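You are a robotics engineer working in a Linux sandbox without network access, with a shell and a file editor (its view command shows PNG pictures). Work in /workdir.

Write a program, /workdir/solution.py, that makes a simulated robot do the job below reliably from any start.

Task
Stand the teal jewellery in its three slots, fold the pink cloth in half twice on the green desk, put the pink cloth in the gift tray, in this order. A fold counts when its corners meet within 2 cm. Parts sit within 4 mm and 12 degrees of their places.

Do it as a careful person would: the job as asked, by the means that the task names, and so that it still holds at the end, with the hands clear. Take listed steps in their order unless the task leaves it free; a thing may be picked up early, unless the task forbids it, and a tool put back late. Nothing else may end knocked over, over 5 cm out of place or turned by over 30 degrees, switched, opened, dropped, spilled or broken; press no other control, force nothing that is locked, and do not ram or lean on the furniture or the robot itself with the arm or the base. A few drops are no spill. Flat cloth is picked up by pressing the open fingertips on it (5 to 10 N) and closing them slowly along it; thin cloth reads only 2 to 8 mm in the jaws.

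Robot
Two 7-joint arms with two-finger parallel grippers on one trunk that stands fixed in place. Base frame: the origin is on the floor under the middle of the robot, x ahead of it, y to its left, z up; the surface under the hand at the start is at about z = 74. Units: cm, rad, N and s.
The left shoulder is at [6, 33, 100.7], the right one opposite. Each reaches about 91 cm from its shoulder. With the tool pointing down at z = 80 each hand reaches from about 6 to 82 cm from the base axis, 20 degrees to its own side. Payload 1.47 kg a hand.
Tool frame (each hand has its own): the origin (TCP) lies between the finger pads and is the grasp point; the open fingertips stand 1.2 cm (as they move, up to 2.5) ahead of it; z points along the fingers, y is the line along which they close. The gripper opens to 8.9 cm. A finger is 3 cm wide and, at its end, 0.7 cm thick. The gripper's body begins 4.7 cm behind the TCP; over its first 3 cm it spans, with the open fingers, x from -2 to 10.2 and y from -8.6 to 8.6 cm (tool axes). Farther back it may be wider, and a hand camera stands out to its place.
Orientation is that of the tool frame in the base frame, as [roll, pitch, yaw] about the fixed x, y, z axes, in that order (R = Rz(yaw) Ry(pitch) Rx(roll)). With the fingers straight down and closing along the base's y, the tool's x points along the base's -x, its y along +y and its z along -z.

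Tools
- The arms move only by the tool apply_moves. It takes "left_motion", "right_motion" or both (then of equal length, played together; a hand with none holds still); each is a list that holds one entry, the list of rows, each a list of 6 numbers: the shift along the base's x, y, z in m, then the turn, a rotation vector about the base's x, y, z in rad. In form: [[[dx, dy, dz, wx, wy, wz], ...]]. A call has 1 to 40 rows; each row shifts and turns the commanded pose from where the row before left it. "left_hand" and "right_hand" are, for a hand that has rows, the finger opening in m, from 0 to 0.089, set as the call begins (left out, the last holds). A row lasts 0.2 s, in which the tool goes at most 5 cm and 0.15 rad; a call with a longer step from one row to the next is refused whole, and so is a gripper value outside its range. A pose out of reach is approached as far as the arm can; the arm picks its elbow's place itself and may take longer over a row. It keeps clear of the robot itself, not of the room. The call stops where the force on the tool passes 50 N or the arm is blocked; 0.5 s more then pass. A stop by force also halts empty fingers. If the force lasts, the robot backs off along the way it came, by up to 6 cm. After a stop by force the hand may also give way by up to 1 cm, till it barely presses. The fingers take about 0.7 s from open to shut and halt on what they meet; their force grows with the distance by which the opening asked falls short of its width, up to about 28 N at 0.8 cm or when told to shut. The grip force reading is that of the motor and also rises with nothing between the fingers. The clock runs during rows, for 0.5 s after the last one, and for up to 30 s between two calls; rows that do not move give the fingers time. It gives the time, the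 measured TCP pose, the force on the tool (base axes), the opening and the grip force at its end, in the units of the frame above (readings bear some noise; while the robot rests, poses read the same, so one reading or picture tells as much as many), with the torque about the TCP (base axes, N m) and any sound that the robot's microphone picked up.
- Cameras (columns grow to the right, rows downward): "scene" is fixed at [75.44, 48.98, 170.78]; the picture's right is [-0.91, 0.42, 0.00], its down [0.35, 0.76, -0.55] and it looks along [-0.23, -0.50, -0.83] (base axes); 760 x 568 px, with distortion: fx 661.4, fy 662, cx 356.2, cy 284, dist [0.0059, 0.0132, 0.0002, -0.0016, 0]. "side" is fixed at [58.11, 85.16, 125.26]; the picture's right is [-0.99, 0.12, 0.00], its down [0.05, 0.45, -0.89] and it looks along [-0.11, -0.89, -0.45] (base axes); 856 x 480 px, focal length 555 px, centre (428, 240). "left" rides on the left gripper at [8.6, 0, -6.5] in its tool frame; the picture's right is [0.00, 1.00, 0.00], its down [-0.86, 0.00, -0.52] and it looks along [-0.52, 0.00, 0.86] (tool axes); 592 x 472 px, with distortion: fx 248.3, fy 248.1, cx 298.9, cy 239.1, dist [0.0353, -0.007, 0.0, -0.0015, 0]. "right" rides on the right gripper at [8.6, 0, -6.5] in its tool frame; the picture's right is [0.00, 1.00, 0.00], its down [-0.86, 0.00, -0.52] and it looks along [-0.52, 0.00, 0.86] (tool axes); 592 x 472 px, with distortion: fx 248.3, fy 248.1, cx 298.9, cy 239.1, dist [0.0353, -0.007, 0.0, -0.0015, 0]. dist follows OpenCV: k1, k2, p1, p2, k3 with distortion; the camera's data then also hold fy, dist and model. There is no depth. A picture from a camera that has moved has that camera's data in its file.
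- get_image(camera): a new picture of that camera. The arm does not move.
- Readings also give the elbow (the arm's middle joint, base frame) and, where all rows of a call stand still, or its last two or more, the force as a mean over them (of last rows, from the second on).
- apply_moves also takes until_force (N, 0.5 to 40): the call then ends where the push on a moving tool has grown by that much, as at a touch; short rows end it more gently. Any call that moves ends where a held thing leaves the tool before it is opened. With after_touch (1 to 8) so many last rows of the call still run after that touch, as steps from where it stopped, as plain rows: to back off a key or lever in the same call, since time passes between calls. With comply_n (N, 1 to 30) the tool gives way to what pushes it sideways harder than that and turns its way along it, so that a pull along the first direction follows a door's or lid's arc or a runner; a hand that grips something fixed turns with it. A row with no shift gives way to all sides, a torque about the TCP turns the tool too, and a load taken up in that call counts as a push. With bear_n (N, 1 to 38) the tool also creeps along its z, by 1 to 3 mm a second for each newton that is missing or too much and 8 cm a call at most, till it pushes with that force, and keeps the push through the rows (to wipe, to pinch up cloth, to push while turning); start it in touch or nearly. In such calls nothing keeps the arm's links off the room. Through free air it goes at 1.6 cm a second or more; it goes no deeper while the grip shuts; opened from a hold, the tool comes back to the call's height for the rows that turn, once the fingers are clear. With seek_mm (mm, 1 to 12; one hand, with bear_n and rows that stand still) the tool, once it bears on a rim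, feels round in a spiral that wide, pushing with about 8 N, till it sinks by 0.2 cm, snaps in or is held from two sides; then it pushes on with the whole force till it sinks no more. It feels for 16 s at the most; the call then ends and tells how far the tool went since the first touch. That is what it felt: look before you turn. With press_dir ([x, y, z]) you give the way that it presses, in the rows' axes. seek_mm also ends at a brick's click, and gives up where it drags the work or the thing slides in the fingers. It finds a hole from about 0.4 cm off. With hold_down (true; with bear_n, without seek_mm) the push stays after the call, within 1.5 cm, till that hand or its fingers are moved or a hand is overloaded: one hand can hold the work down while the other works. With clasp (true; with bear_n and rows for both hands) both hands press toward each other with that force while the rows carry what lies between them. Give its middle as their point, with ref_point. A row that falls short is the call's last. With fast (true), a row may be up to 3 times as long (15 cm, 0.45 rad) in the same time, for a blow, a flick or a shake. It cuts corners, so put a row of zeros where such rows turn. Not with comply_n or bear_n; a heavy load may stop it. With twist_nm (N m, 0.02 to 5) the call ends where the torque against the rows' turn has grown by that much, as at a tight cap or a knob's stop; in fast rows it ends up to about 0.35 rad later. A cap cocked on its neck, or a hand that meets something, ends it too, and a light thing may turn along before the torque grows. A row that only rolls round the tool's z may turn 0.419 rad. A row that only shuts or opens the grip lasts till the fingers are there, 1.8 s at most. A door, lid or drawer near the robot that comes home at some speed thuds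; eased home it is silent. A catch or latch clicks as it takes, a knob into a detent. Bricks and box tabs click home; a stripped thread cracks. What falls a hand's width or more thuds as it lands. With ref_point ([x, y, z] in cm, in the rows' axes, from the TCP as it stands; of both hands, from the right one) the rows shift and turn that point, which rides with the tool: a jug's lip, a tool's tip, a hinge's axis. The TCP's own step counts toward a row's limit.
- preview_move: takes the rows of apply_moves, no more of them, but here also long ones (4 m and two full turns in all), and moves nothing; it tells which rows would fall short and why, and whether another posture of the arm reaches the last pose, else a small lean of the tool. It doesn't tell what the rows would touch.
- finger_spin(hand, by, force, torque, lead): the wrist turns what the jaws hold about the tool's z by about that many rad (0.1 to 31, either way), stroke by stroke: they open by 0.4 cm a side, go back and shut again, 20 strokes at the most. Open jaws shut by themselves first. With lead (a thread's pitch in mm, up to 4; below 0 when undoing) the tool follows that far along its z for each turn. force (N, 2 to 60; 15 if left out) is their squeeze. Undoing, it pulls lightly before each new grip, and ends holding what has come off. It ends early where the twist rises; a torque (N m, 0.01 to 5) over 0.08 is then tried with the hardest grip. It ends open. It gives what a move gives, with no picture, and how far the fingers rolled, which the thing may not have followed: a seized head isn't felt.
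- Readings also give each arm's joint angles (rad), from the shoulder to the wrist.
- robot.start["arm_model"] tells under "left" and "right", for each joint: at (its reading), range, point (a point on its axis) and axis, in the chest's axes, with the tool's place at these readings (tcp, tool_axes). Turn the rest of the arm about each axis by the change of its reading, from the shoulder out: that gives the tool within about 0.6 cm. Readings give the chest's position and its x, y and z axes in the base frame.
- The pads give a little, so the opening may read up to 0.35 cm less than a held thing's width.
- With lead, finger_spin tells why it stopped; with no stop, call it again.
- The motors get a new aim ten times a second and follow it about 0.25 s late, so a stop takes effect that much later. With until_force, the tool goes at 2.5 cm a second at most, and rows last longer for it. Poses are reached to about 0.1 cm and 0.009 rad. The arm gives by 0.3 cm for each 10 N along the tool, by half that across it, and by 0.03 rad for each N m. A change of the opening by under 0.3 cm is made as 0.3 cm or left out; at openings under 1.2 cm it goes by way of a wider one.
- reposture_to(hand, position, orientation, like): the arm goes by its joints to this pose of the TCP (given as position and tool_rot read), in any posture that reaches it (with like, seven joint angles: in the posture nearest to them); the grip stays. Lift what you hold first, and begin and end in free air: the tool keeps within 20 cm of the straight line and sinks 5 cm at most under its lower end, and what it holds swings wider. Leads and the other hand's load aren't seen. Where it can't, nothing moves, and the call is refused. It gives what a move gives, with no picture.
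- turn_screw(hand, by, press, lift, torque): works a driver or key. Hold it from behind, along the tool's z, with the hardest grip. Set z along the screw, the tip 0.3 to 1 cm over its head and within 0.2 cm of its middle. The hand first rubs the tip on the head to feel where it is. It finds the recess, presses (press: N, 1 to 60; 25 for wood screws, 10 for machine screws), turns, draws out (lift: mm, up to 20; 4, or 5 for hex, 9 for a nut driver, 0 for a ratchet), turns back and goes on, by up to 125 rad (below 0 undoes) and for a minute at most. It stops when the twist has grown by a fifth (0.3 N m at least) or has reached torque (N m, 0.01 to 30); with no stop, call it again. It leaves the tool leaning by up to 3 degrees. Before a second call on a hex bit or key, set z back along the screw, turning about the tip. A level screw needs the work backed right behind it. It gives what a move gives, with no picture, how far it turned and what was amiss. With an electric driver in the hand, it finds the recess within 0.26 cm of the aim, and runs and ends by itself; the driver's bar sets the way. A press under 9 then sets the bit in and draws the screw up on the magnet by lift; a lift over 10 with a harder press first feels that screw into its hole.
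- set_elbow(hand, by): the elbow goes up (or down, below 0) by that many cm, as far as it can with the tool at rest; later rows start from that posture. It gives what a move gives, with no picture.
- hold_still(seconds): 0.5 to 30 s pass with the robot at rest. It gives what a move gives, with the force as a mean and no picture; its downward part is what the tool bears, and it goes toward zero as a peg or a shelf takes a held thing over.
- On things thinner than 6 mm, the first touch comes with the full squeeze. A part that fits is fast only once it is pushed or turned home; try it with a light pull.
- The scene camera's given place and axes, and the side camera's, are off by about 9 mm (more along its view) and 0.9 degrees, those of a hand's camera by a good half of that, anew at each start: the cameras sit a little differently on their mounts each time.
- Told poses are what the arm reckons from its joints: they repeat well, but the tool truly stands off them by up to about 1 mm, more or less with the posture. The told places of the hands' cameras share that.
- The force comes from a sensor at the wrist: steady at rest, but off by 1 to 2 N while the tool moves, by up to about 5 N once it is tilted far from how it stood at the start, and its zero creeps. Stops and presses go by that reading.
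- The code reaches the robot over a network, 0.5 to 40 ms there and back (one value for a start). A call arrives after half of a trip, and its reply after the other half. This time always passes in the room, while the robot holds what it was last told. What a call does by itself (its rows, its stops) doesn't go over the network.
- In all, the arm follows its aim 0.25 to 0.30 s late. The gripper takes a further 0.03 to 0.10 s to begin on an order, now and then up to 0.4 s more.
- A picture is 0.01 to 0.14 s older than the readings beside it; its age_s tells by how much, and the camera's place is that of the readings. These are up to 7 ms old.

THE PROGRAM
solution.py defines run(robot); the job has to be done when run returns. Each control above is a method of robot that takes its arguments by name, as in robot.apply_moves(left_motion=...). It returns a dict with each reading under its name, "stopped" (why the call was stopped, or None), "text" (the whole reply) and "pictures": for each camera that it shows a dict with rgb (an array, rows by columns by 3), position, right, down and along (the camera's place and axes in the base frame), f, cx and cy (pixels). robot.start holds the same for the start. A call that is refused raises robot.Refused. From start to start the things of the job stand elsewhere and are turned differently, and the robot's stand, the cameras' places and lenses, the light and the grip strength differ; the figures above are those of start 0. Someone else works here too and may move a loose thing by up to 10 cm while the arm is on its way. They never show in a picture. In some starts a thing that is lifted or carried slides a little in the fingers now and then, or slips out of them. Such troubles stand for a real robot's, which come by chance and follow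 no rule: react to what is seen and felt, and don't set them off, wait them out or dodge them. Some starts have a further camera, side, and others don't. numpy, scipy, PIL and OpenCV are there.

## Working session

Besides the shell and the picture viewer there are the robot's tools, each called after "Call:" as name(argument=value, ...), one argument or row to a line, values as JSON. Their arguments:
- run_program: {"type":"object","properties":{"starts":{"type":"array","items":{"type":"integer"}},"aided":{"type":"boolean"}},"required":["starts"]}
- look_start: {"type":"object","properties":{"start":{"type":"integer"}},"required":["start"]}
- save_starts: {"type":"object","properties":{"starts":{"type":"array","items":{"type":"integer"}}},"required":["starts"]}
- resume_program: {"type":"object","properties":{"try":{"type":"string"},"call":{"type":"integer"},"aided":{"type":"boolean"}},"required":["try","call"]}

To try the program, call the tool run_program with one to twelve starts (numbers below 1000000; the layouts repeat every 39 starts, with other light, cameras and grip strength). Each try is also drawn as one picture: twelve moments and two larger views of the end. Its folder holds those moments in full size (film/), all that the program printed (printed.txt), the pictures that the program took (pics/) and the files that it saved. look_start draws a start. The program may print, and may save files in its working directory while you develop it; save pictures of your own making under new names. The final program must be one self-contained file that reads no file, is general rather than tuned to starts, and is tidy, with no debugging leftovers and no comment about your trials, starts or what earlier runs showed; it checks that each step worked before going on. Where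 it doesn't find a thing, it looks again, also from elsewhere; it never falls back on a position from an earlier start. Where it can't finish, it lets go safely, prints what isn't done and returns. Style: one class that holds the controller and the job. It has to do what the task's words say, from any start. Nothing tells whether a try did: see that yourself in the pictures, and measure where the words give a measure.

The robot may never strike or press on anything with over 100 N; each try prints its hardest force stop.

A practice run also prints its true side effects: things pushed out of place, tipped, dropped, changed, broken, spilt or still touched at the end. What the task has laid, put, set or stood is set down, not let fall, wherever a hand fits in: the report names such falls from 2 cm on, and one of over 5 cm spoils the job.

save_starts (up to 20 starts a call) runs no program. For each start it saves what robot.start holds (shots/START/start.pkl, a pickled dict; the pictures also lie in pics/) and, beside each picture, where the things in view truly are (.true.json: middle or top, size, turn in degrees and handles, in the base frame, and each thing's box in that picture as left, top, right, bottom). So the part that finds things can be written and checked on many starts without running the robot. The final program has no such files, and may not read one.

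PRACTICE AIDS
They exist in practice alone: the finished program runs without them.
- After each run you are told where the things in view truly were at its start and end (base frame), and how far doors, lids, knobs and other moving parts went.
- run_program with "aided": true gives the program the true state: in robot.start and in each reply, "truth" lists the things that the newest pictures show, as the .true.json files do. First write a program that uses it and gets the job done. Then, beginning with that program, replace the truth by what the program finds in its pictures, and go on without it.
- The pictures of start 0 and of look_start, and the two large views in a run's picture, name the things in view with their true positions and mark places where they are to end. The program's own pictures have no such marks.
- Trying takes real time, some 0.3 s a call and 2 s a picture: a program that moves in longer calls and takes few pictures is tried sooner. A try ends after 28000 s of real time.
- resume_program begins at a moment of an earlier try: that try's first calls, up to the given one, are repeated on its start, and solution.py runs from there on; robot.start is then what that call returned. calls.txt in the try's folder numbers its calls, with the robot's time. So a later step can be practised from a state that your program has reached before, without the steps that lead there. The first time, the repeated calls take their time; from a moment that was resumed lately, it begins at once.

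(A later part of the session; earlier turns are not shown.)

```bash
cd /workdir/dev; cat part_head.py; cat part_tail.py; cat x39.py
```

```text
"""Stand the jewellery in its slots, fold the cloth twice and lay it in the gift tray.

Lengths are in cm and angles in rad, in the base frame unless said otherwise.
The pose of a thing on the desk is (x, y, yaw).
"""
from itertools import permutations, product

import cv2
import numpy as np
from scipy.ndimage import gaussian_filter1d, minimum_filter1d
from scipy.optimize import least_squares
from scipy.spatial.transform import Rotation

UP = np.array([0.0, 0.0, 1.0])
PATIENCE = 5400  # seconds after which the cloth is given up

# The robot.
SIDE = {"left": 1, "right": -1}
SHOULDER = {"left": np.array([6, 33, 100.7]), "right": np.array([6, -33, 100.7])}
HOME = {"left": np.array([34, 40, 104.0]), "right": np.array([34, -38, 104.0])}
OPEN = 8.9
WRIST = 24.7  # from the wrist to the TCP
TIP = 2.5  # from the TCP to the tips of nearly shut fingers
FINGER = 1.5  # half of a finger's width
HAND_HULL = np.array(
    [(11.3, y, z) for y in (-2, 2) for z in (-10.3, -6.3)]
    + [(-5.5, y, z) for y in (-3, 3) for z in (-13, -8)]
    + [(5.3 * np.cos(a), 5.3 * np.sin(a), z) for a in np.arange(8) * np.pi / 4 for z in (-10, -14, -18, -22)]
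)
KNUCKLES = np.array([(x, y, z) for x in (-2, 2) for y in (-1, 1) for z in (-3.5, -7.7)])
MOUNT_SPREAD = np.array([0.35, 0.35, 0.7, 0.006, 0.006, 0.006])

# The things, each in its own frame but with heights above the floor.
DESK_Z, REST_Z, INSERT_Z, RIM_Z = 74.0, 76.0, 76.42, 76.8
DESK_HALF, REST_HALF, TRAY_HALF = (25.0, 44.7), (10.5, 3.0), (10.3, 14.0)
SLOT_Y = 9.95
COMPARTMENT = (0, -3.7, 74.4)  # the middle of the tray's free floor
CLOTH = 29.2  # the side of the square cloth
FOLDED = CLOTH / np.array([(1, 1), (2, 1), (2, 2)])  # its width and depth after so many folds
PIECES = {
    "pendant": dict(radius=2.0, width=0.7, stand=(7.4, 0, 76.7), slot=7.38, slot_half=(1.98, 0.41)),
    "ring": dict(radius=1.3, width=1.0, stand=(2.1, 0, 76.5), slot=2.08, slot_half=(1.29, 0.56)),
    "bangle": dict(radius=3.8, width=2.0, stand=(-5.3, 0, 78.2), slot=-5.52, slot_half=(3.35, 1.06)),
}

# After so many folds: how far a side of a neat outline may fall short or run over, and how blunt a corner may be.
NEAT = ((1.2, 1.2, 1.3), (2.2, 1.6, 1.5), (3.2, 2.4, 2.6))

# Ways of the fingertips as they lay the cloth down: distances along the desk, each with its height.
FIRST_FOLD = ((26, 15.3), (17, 11.8), (12, 8.3), (4, 2), (0, 1.2))
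SECOND_FOLD = ((-6, 15.5), (-4, 8), (3, 6), (11, 2.8), (18, 1.3))
LAYING = ((16, 22), (16, 16.5), (10.5, 9.3), (4, 3.2), (0, 0.4))

# Where the fingertips can take hold of a thing: its thickness there, then points with the tool's facing.
HOLDS = {
    "rest": (6.0, [((x, 0, 74.4), flip) for x in (0, 3, -3, 5.5, -5.5) for flip in (0, np.pi)]),
    "tray": (0.4, [((x, y, 75.0), facing + flip) for flip in (0, np.pi)
                   for x, y, facing in ((10.1, -4, np.pi / 2), (-10.1, -4, np.pi / 2), (0, -13.8, 0))]),
}

# Outlines: centre, half size, height of a side seen from without and from within, colour step inward.
REDDER, BLUER, DARKER = np.array([1, -1, 0]), np.array([0, -1, 1]), -np.ones(3) / 3
OUTLINES = {
    "desk": [((0, 0), DESK_HALF, None, DESK_Z, -REDDER)],
    "rest": [((0, 0), REST_HALF, DESK_Z + 0.1, REST_Z, REDDER)],
    "tray": [((0, 0), TRAY_HALF, DESK_Z + 0.15, RIM_Z, BLUER)]
    + [((p["slot"], SLOT_Y), p["slot_half"], INSERT_Z, INSERT_Z, DARKER) for p in PIECES.values()],
}

# Looks from above: the height of the plane, then patches of centre, half size and colour.
GREEN = (150, 155, 136)
LOOKS = {
    "rest": (75.5, [((0, 0), (12.5, 5), GREEN), ((0, 0), REST_HALF, (185, 148, 100))]),
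    "tray": (INSERT_Z, [((0, 0), (12, 15.7), GREEN), ((0, 0), TRAY_HALF, (78, 85, 105)),
                        ((0, SLOT_Y), (9.9, 3.7), (205, 192, 170))]
             + [((p["slot"], SLOT_Y), p["slot_half"], (120, 110, 98)) for p in PIECES.values()]),
}


def unit(angle):
    return np.array([np.cos(angle), np.sin(angle), 0.0])


def heading(vector):
    return np.arctan2(vector[1], vector[0])


def wrap(angle):
    return (angle + np.pi) % (2 * np.pi) - np.pi


def turn(rotvec):
    return Rotation.from_rotvec(rotvec).as_matrix()


def at(point, z):
    return np.array([point[0], point[1], z], float)


def place(pose, points):
    """From a thing's frame to the base frame."""
    return np.asarray(points, float) @ turn(UP * pose[2]).T + at(pose, 0)


def unplace(pose, points):
    """From the base frame to a thing's frame."""
    return (np.asarray(points, float) - at(pose, 0)) @ turn(UP * pose[2])


def nearest_facing(axis, facing):
    """The facing next to the given one at which the fingers close along the axis."""
    return facing + wrap(2 * (heading(axis) + np.pi / 2 - facing)) / 2


def gap_to_box(pose, half, points):
    """Level distance from points to the rectangle of that pose and half size."""
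    return np.linalg.norm(np.maximum(np.abs(unplace(pose, points)[..., :2]) - half, 0), axis=-1)


def tool(facing, tilt=0.0, toward=None):
    """Tool axes with the camera on the side `facing` and the fingers swung by `tilt` in the direction `toward`."""
    swing = np.cross(unit(facing if toward is None else toward), UP) * tilt
    return turn(swing) @ turn(UP * facing) @ np.diag([1.0, -1, -1])


def tip_at(opening):
    """From the TCP to the fingertips, which swing back as they open."""
    return np.sqrt(5.5 ** 2 - (opening / 2 - 0.85) ** 2) - 3


def hull(opening):
    """The outermost points of a hand, in the tool frame."""
    return np.r_[HAND_HULL, KNUCKLES * [1, 6.5 + opening / 4, 1]]


def tips_on(point, axes):
    """The tool pose that has the lowest edge of the shut fingertips at a point."""
    return point - axes @ [np.clip(-7.5 * axes[2, 0], -FINGER, FINGER), 0, TIP], axes


def swing_and_facing(axes):
    swing = np.cross(-UP, axes[:, 2])
    size = np.linalg.norm(swing) + 1e-12
    swing *= np.arctan2(size, -axes[2, 2]) / size
    return swing, heading(turn(-swing) @ axes[:, 0])


def bearing(hand, point):
    return heading(point[:2] - SHOULDER[hand][:2])


def spare_stretch(hand, position, axes):
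    """How much farther the arm could stretch."""
    to_shoulder = SHOULDER[hand] - (position - WRIST * axes[..., 2])
    across = np.linalg.norm(np.cross(to_shoulder, axes[..., 2]), axis=-1)
    return 64.8 - np.hypot(across - 7.6, (to_shoulder * axes[..., 2]).sum(-1))


def spare_reach(hand, position, axes):
    """How much farther the arm could stretch or draw in."""
    return min(spare_stretch(hand, position, axes), np.linalg.norm(position - WRIST * axes[:, 2] - SHOULDER[hand]) - 26)


def shades(rgb):
    """Redness, blueness and brightness, of which the first two hardly change with the light."""
    red, green, blue = np.moveaxis(np.log(np.asarray(rgb, np.float32) + 5), -1, 0)
    return np.stack([red - green, blue - green, green / 4], -1)


def grow(mask, pixels):
    disc = cv2.getStructuringElement(cv2.MORPH_ELLIPSE, (2 * abs(pixels) + 1,) * 2)
    return (cv2.dilate if pixels > 0 else cv2.erode)(mask.astype(np.uint8), disc) > 0


class Job:
    def __init__(self, robot):
        self.robot = robot
        self.now = dict(robot.start)
        self.mount = {hand: np.zeros(6) for hand in SIDE}
        self.pose = {}
        self.origin = {}
        self.seated = []
        self.chance = np.random.default_rng()
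        self.done = dict.fromkeys(["fold the cloth twice", "put the cloth in the tray"], False)

    # ------------------------------------------------------------------- job

    def let_go(self):
        """Lower whatever the hands still hold till it touches, and release it."""
        for hand in SIDE:
            if self.opening(hand) > 0.11 and self.now[hand + "_gripper_force"] > 6:
                self.go(hand, (at(self.position(hand), DESK_Z + TIP), None), step=0.5, until_force=3)
                self.grip([hand], min(self.opening(hand) + 2, OPEN))
                self.shift(hand, 9 * UP)

    def attempt(self, *steps):
        """Take steps in their order; where one can't be finished, let go and leave out the rest."""
        try:
            for step in steps:
                step()
            return True
        except (RuntimeError, self.robot.Refused) as trouble:
            print(f"Stopped: {trouble}.")
            self.let_go()
            return False

    def run(self):
        finished = self.attempt(self.survey, self.stand_jewellery, self.park_rest, self.fold_and_pack)
        self.attempt(self.put_back)
        if finished:
            self.attempt(self.stand_jewellery)
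        self.go_home(*SIDE)
        undone = [f"stand the {name} in its slot" for name in PIECES if name not in self.seated]
        undone += [step for step, done in self.done.items() if not done]
        undone += [f"put the {name} back" for name in self.origin]
        print(f"Not done: {'; '.join(undone)}." if undone else "The job is done.")


def run(robot):
    Job(robot).run()
class Enough(Exception): pass
def rel(j):
    C = j.true(); return f"{(C - C.mean(0))[:, :2].round(1).tolist()} z {np.round(C[:, 2] - 74, 1)} max {max(j.gaps())} top {j.T['pink cloth']['top_z'] - 74:.1f}"
def gap1(j):
    G = j.gaps(); return min(max(G[0], G[2]), max(G[1], G[3]))
def gap3(j):
    C = j.true(); return round(float(np.linalg.norm(C[:, None] - C, axis=2).max()), 1)
def wrap_stage(j, name, st):
    f = getattr(j, name)
    def g(*a, **k):
        st['folding'] = name not in ('pack', 'spread')
        if name == 'pack': st['folding'] = True
        j.note('R', name, 'begin'); r = f(*a, **k); j.note('R', name, 'end', r if isinstance(r, (bool, np.bool_)) else '', rel(j))
        j.story.append({'first_fold': f"F1={gap1(j)}", 'second_fold': f'F2={gap3(j)}', 'even_up': f'E={gap3(j)}', 'pack': f'P={gap3(j)}{"" if r else "x"}', 'spread': ''}[name]); st['folding'] = name != 'pack' and st['folding']; return r
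    setattr(j, name, g)
def MAIN(j):
    look = j.look_at_cloth; st = dict(folding=False); neat = j.neat; limit = 430
    if j.now['clock'] > 1:
        v = j.variant(); j.restore(v['run']); j.V = dict(j.V, **v); j.peeks = v.get('cam', False); limit = j.now['clock'] + 100
    else: j.quick_start()
    def limited():
        if j.now['clock'] > limit + 130 * st['folding']: raise Enough
        return look()
    def lenient(o, folds, slack=0):
        r = neat(o, folds, slack)
        if folds and not r: j.story.append('x')
        return r if folds == 0 else gap1(j) < 3.5 and max(j.gaps()) > 25 if folds == 1 else gap3(j) < 6
    j.look_at_cloth = limited; j.neat = lenient
    for n in ('first_fold', 'second_fold', 'even_up', 'pack', 'spread'): wrap_stage(j, n, st)
    try: j.fold_and_pack()
    except Enough: pass
    finally: print(' '.join(str(x) for x in j.story if x != '').replace(' 0.', ' .'))
```

```bash
cd /workdir/dev; sed -n 246,318p part_cloth.py; cat part_debug.py; cat part_motion.py
```

```text
            if (left.min(0) - right.max(0)).max() > (2 if abs(ahead) < 0.95 else 5):
                return {hand: pose for hand, (_, pose) in zip(SIDE, pair)}
        return None

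    def pair_score(self, outline, left, right, held):
        """How likely two tips are the ends of one hem; the two that were held last are put behind others."""
        round_trip, between = 0.2 * len(outline), abs(left["along"] - right["along"])
        score = left["merit"] + right["merit"] - 0.4 * max(min(between, round_trip - between) - 30, 0)
        score += 0.8 * (np.cross(left["point"] - right["point"], outline.mean(0) - right["point"])[2] > 0)
        score -= 3 * (len(held) == 2 and all(min(np.linalg.norm(tip["point"] - p) for p in held) < 7
                                             for tip in (left, right)))
        return score + self.chance.normal(0, 0.25)

    def choose_pair(self, outline, held, inset):
        """The tool poses within the two tips that are most likely the ends of one hem, or None."""
        for pair in sorted(permutations(self.tips(outline), 2), key=lambda pair: -self.pair_score(outline, *pair, held)):
            poses = self.plan_pair({hand: tip["point"] + inset * tip["inward"] for hand, tip in zip(SIDE, pair)})
            if poses:
                self.note("pair", 0, "x", *(tip["point"][:2] for tip in pair))
                return poses
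        return None

    def choose_spot(self, outline):
        """The tool pose for the tip that juts out farthest, or else for any spot within the outline."""
        middle = outline.mean(0)
        tips = sorted(self.tips(outline), key=lambda tip: self.chance.normal(0, 0.3) - tip["merit"])
        spots = [tip["point"] + 3.4 * tip["inward"] for tip in tips]
        spots += [middle + way * (point - middle) for way in (0.3, 0.6, 0.8) for point in outline[::15]]
        for spot in spots:
            for hand in sorted(SIDE, key=lambda hand: np.linalg.norm(spot - SHOULDER[hand])):
                pose = self.plan_pinch(hand, spot, bearing(hand, spot))
                if pose:
                    return {hand: pose}
        raise RuntimeError("the cloth is out of reach")

    def lay_out(self, grips, path, end):
        """Draw the hanging cloth along a path, then down to `end`, and smooth it out there."""
        ends = ({hand: self.plan_pinch(hand, end - [back, aside, 0] + narrow * offset, facing)
                 for hand, (offset, facing) in grips.items()}
                for narrow in (1, 0.8) for back in range(0, 15, 2) for aside in (0, 2, -2))
        poses = next((poses for poses in ends if None not in poses.values()), None)
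        if poses is None:
            self.carry([self.bench() + [15, 0, 30], self.bench() + [15, 0, 2]], grips, step=2.5)
            return
        end = np.mean([at(p + TIP * axes[:, 2], DESK_Z) for p, axes in poses.values()], 0)
        if self.carry(path[:1], grips, step=2.5):
            self.call("hold_still", seconds=0.5)
            self.peek()
            back = unit(heading(path[-1] - end))
            if self.carry([*path[1:], end + 3 * back + 2.5 * UP], grips, step=2):
                self.hover(poses, 1.2)
                self.smooth_out(poses, {hand: offset - 12 * back for hand, (offset, _) in grips.items()})

    def spread_by_one(self, hand):
        """Let the cloth hang from one hand and lay it out across the free part of the desk."""
        bench, other = self.bench(), "left" if hand == "right" else "right"
        self.shift(other, 8 * self.outward({each: self.position(each) for each in SIDE})[other], width=3)
        self.travel({other: (HOME[other] + [0, 8 * SIDE[other], 0], tool(0))})
        start = at((min(bench[0] + 37, 79), bench[1] + 2 + 12 * SIDE[hand]), DESK_Z)
        end = at((max(bench[0] + 6, 36), bench[1] - 14 * SIDE[hand]), DESK_Z)
        grips = {hand: (0 * UP, swing_and_facing(self.axes(hand))[1])}
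        if self.carry([at(self.fingertips(hand), DESK_Z + height) for height in (15, 40)], grips, step=3):
            self.lay_out(grips, [start + gone * (end - start) + height * UP
                                 for gone, height in ((0, 39), (0.15, 22), (0.5, 7))], end)

    def spread_by_two(self, middle, length):
        """Lift the cloth in both hands, pull it taut between them and lay it out; `length` of it hangs below them.

        Cloth that trails behind the hands is drawn over the desk's front edge, which combs its hem straight.
        Cloth that trails beyond them is drawn toward the robot, gently enough for the hem to land unrolled.
        """
        left, right = (self.fingertips(hand) for hand in SIDE)
        bench, span = self.bench(), np.linalg.norm(left - right)

import pickle, time, traceback
np.set_printoptions(precision=2, suppress=True, linewidth=200)
class Dev(Job):
    def __init__(self, robot):
        super().__init__(robot); self.n = 0; self.T = {}; self.calls = 0; self.t0 = time.time()
        self.f = open('log.txt', 'w', buffering=1); self.see(robot.start)
    def see(self, o):
        if o.get('truth'): self.T.update({t['name']: t for t in o['truth']})
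    def note(self, *a):
        print(f"{self.now['clock']:6.1f} #{self.calls}", *[np.round(x, 2) if isinstance(x, (float, np.ndarray)) else x for x in a], file=self.f)
    def call(self, control, **k):
        o = super().call(control, **k); self.see(o); self.calls += 1
        hs = [h for h in SIDE if h + '_motion' in k or k.get('hand') == h]
        for h in hs:
            print(f"   {self.now['clock']:6.1f} #{self.calls} {control[:5]} {h[0]} n{len(k.get(h + '_motion', [[]])[0])}", self.position(h), 'F', self.force(h), 'w', self.opening(h), self.now[h + '_gripper_force'],
                  'q', np.array(self.now[h + '_joint angles']), (o.get('stopped') or '')[:70], *[l[:110] for l in o['text'].split('\n') if 'reach' in l or 'sound' in l or 'heard' in l or 'short' in l], file=self.f)
        return o
    def view(self, hand, shot):
        v = super().view(hand, shot); self.n += 1; v['n'] = self.n
        cv2.imwrite(f'p{self.n:03d}_{hand}.jpg', shot['rgb'][..., ::-1], [cv2.IMWRITE_JPEG_QUALITY, 92])
        state = {k: x for k, x in self.now.items() if k.startswith(('left_', 'right_', 'clock'))}
        pickle.dump(dict(shot, hand=hand, state=state, truth=dict(self.T), mount=dict(self.mount), pose=dict(self.pose), origin=dict(self.origin), calls=self.calls), open(f'p{self.n:03d}_{hand}.pkl', 'wb'))
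        c = self.T.get('pink cloth')
        for nm in PIECES:
            t = self.T.get('teal resin ' + nm)
            if t and hand == 'right' and np.linalg.norm(np.array(t['centre']) - self.position(hand)) < 7: self.note('true offset', nm, (np.array(t['centre']) - self.position(hand)) @ self.axes(hand), t['tilt'])
        self.note('pic', self.n, hand, *([c['own_corners'], c['lies_open']] if c and self.cloth_log else []))
        return v
    V = dict(push1=2.3, push2=1.0)
    cloth_log = False; k = 0; peeks = False
    def peek(self):
        self.note('peek', self.true().round(1).tolist(), self.T.get('pink cloth', {}).get('centre'), *[np.r_[self.fingertips(h), self.force(h)] for h in self.holding()])
        if not self.peeks: return
        cam = self.peeks if isinstance(self.peeks, str) else 'side' if 'side' in self.robot.start['pictures'] else 'scene'
        self.k += 1; cv2.imwrite(f'c{self.k:02d}_{cam}.jpg', self.call('get_image', camera=cam)['pictures'][cam]['rgb'][..., ::-1])
    @staticmethod
    def area(outline): return cv2.contourArea(np.float32(outline[:, :2]))
    def true(self): return np.array(self.T['pink cloth']['own_corners']) if 'pink cloth' in self.T else np.zeros((0, 3))
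    top = None; story = []
    def px(self, p): return int((self.top_c[1] + 25 - p[1]) * 8), int((self.top_c[0] + 25 - p[0]) * 8)
    def save_top(self): cv2.imwrite(self.top_f, self.top[..., ::-1])
    def cloth_outline(self, views, *a, **k):
        o = super().cloth_outline(views, *a, **k)
        c = self.top_c = np.array([self.pose['desk'][0], self.bench()[1] if o is None else o[:, 1].mean()])
        im = self.top = np.ascontiguousarray(self.from_above(views[0], c - 25, c + 25, 0.125, 74.2, 'rgb')[1][::-1, ::-1].clip(0, 255).astype(np.uint8))
        if o is not None:
            for p in o[::4]: cv2.circle(im, self.px(p), 0, (255, 255, 255), -1)
            for t in self.tips(o): cv2.circle(im, self.px(t['point']), 3, (255, 255, 0), 1)
            cv2.putText(im, f"{self.area(o) / CLOTH ** 2:.2f}", (330, 22), 0, 0.7, (255, 255, 255), 2)
        for i, q in enumerate(self.true()): cv2.circle(im, self.px(q), 2, (0, 0, 255), -1); cv2.putText(im, str(i), self.px(q), 0, 0.6, (0, 0, 255), 2)
        self.k += 1; self.top_f = f'c{self.k:02d}_top.jpg'; self.save_top()
        pickle.dump(dict(outline=o, corners=self.true(), pose=dict(self.pose), pics=[v['n'] for v in views], calls=self.calls), open(self.top_f[:-3] + 'pkl', 'wb'))
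        self.note('TOP', self.k, None if o is None else self.area(o) / CLOTH ** 2, self.true().round(1).tolist(), self.gaps() if len(self.true()) else '')
        self.story.append(None if o is None else round(self.area(o) / CLOTH ** 2, 2))
        return o
    def pinch(self, poses, opening, *a, **k):
        if self.top is not None:
            for h, (p, R) in poses.items():
                for sd in (-1, 1): cv2.line(self.top, *[self.px(p + R @ [x, sd * opening / 2, TIP]) for x in (-1.5, 1.5)], (0, 255, 0) if h == 'left' else (0, 255, 255), 2)
            self.save_top()
        r = super().pinch(poses, opening, *a, **k); self.note('PINCH', r, *[self.opening(h) for h in poses]); return r
    def restore(self, run):
        import glob
        P = pickle.load(open(sorted(glob.glob(f'/workdir/runs/{run}/p[0-9]*.pkl'))[-1], 'rb'))
        self.mount, self.pose, self.origin = P['mount'], P['pose'], P['origin']
    def variant(self):
        import json
        V = json.load(open('/workdir/dev/variants.json')); json.dump(V[1:], open('/workdir/dev/variants.json', 'w')); return V[0]
    def gaps(self):
        C = self.true()[:, :2]; return [round(float(np.linalg.norm(C[i] - C[k])), 1) for i, k in ((0, 1), (1, 2), (2, 3), (3, 0), (0, 2), (1, 3))]
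    def quick_start(self):
        HOLDS['rest'] = (6.0, [((4, 0, 74.4), 0), ((7, 0, 74.4), np.pi)])
        self.survey(); self.go_home('left'); self.park_rest(); self.note('bench', self.bench())
    def calibrate(self, views):
        super().calibrate(views); self.note('mount', self.mount, self.pose)
def run(robot):
    job = Dev(robot)
    try: MAIN(job)
    except Exception: traceback.print_exc(file=job.f); print(traceback.format_exc()[-400:])
    job.note('real', time.time() - job.t0)
def MAIN(job): job.run()
    # ---------------------------------------------------------------- motion

    def call(self, control, **arguments):
        reply = getattr(self.robot, control)(**arguments)
        self.now.update(reply)
        return reply

    def position(self, hand):
        return np.array(self.now[hand + "_position"], float)

    def axes(self, hand):
        return Rotation.from_euler("xyz", self.now[hand + "_tool_rot"]).as_matrix()

    def opening(self, hand):
        return self.now[hand + "_gripper_width"]

    def force(self, hand):
        return np.array(self.now[hand + "_ft_force"], float)

    def spare_room(self, position, axes, opening):
        """How far the hand stays from the wall behind the desk and from the sill that stands out of it."""
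        if "desk" not in self.pose:
            return np.full(np.shape(position)[:-1], np.inf)
        points = position[..., None, :] + hull(opening) @ np.swapaxes(axes, -1, -2)
        wall = self.pose["desk"][0] + DESK_HALF[0] - np.interp(points[..., 2], [89, 93], [0.3, 6.2])
        return (wall - points[..., 0]).min(-1)

    def spare(self, hand, position, axes, opening=OPEN, rise=0.0):
        """The least that the arm's reach and the room leave over, at a pose and on the way up from it."""
        if abs(wrap(swing_and_facing(axes)[1] - bearing(hand, position))) > 2.6:
            return -np.inf
        return min(min(spare_reach(hand, p, axes), self.spare_room(p, axes, opening))
                   for p in (position, position + rise * UP))

    def waypoints(self, hand, path):
        """A path as rows of position, swing and facing, turning so that the wrist stays within its range."""
        position, (swing, facing) = self.position(hand), swing_and_facing(self.axes(hand))
        wound = bearing(hand, position) + SIDE[hand] * self.now[hand + "_joint angles"][6]
        keys = [np.r_[position, swing, wound + wrap(facing - wound)]]
        for position, axes in path:
            if axes is None:
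                keys.append(np.r_[position, keys[-1][3:]])
            else:
                swing, facing = swing_and_facing(axes)
                straight = bearing(hand, position)
                keys.append(np.r_[position, swing, straight + wrap(facing - straight)])
        return np.array(keys)

    def rows(self, paths, step, width):
        """Rows of equal number for the hands, bent where they would come too near the wall or the end of reach."""
        keys = {hand: self.waypoints(hand, path) for hand, path in paths.items()}
        rows = {hand: [] for hand in paths}
        for leg in range(len(next(iter(paths.values())))):
            count = max(max(np.linalg.norm(k[leg + 1, :3] - k[leg, :3]) / step,
                            np.linalg.norm(k[leg + 1, 3:] - k[leg, 3:]) / 0.13) for k in keys.values())
            count = max(int(np.ceil(count)), 1)
            while True:
                steps = {}
                for hand, k in keys.items():
                    line = np.linspace(k[leg], k[leg + 1], count + 1)
                    turns = Rotation.from_rotvec(line[:, 3:6]) * Rotation.from_rotvec(line[:, 6:] * UP)
                    first = 1 if leg == 0 else 0
                    points, axes = line[first:, :3], turns.as_matrix()[first:] * [1, -1, -1]
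                    points[:, 0] += np.minimum(self.spare_room(points, axes, max(self.opening(hand), width)) - 0.7, 0)
                    outward = (points - SHOULDER[hand]) * [1, 1, 0]
                    outward /= np.linalg.norm(outward, axis=1, keepdims=True)
                    points += 1.1 * np.minimum(spare_stretch(hand, points, axes), 0)[:, None] * outward
                    steps[hand] = np.c_[np.diff(line[:, :3], axis=0) / 100, (turns[1:] * turns[:-1].inv()).as_rotvec()]
                if all(np.linalg.norm(s.reshape(-1, 2, 3), axis=2).max(0) @ [0, 1] < 0.148
                       and np.linalg.norm(s[:, :3], axis=1).max() < 0.049 for s in steps.values()) or count > 200:
                    break
                count += 1
            for hand in rows:
                rows[hand] += steps[hand].tolist()
        return rows

    def move(self, paths, step=4.5, width=None, **options):
        """Move hands along paths of (position, axes or None); true if nothing stopped them."""
        rows = self.rows(paths, step, width or 0)
        for first in range(0, len(next(iter(rows.values()))), 40):
            arguments = dict(options)
            for hand in rows:
                arguments[hand + "_motion"] = [rows[hand][first:first + 40]]
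                if width is not None:
                    arguments[hand + "_hand"] = width / 100
            if self.call("apply_moves", **arguments)["stopped"]:
                return False
        return True

    def go(self, hand, *path, **options):
        return self.move({hand: path}, **options)

    def shift(self, hand, by, **options):
        return self.go(hand, (self.position(hand) + by, None), **options)

    def grip(self, hands, width, rows=3, **options):
        for hand in hands:
            options[hand + "_motion"] = [[[0.0] * 6] * rows]
            if width is not None:
                options[hand + "_hand"] = width / 100
        self.call("apply_moves", **options)

    def arrived(self, hand, position, within=0.5):
        return np.linalg.norm(self.position(hand) - position) < within

    def travel(self, goals, height=None, **options):
        """Bring hands to (position, axes) by way of a safe height, or of the higher end."""
        paths = {}
        for hand, (position, axes) in goals.items():
            here = self.position(hand)
            floor = max(here[2], position[2]) if height is None else height
            paths[hand] = [(at(here, max(here[2], min(floor, 90))), None),
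                           (at(position, max(position[2], min(floor, 90))), axes), (position, axes)]
        self.move(paths, **options)
        return all(self.arrived(hand, goal[0]) for hand, goal in goals.items())

    def unwind(self, hand, position, axes):
        """Go by the joints to a pose in free air, in the posture with the elbow up and no twist in the arm."""
        straight, side = bearing(hand, position), SIDE[hand]
        like = [-side * straight, 0, 0, 2, 0, 1, side * wrap(swing_and_facing(axes)[1] - straight)]
        try:
            self.call("reposture_to", hand=hand, position=position.tolist(), like=like,
                      orientation=Rotation.from_matrix(axes).as_euler("xyz").tolist())
        except self.robot.Refused:
            self.go(hand, (position, axes))

    def twisted(self, hand):
        joints = self.now[hand + "_joint angles"]
        return abs(joints[2]) > 0.8 or abs(joints[4]) > 1.5 or joints[5] < 0

    def go_home(self, *hands):
        if hands:
            self.travel({hand: (HOME[hand], tool(0)) for hand in hands})
        for hand in hands:
            if self.twisted(hand) or not self.arrived(hand, HOME[hand]):
                self.unwind(hand, HOME[hand], tool(0))

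    def viewpoint(self, hand, target, facing, distance):
        """A pose whose fingers point at the target from that distance, as upright as reach and room allow."""
        toward = bearing(hand, target)
        options = [tool(facing, tilt, toward) for tilt in np.radians(np.arange(0, 51, 5))]
        axes = max(options, key=lambda a: min(self.spare(hand, target - distance * a[:, 2], a), 2.5))
        return target - distance * axes[:, 2], axes
```

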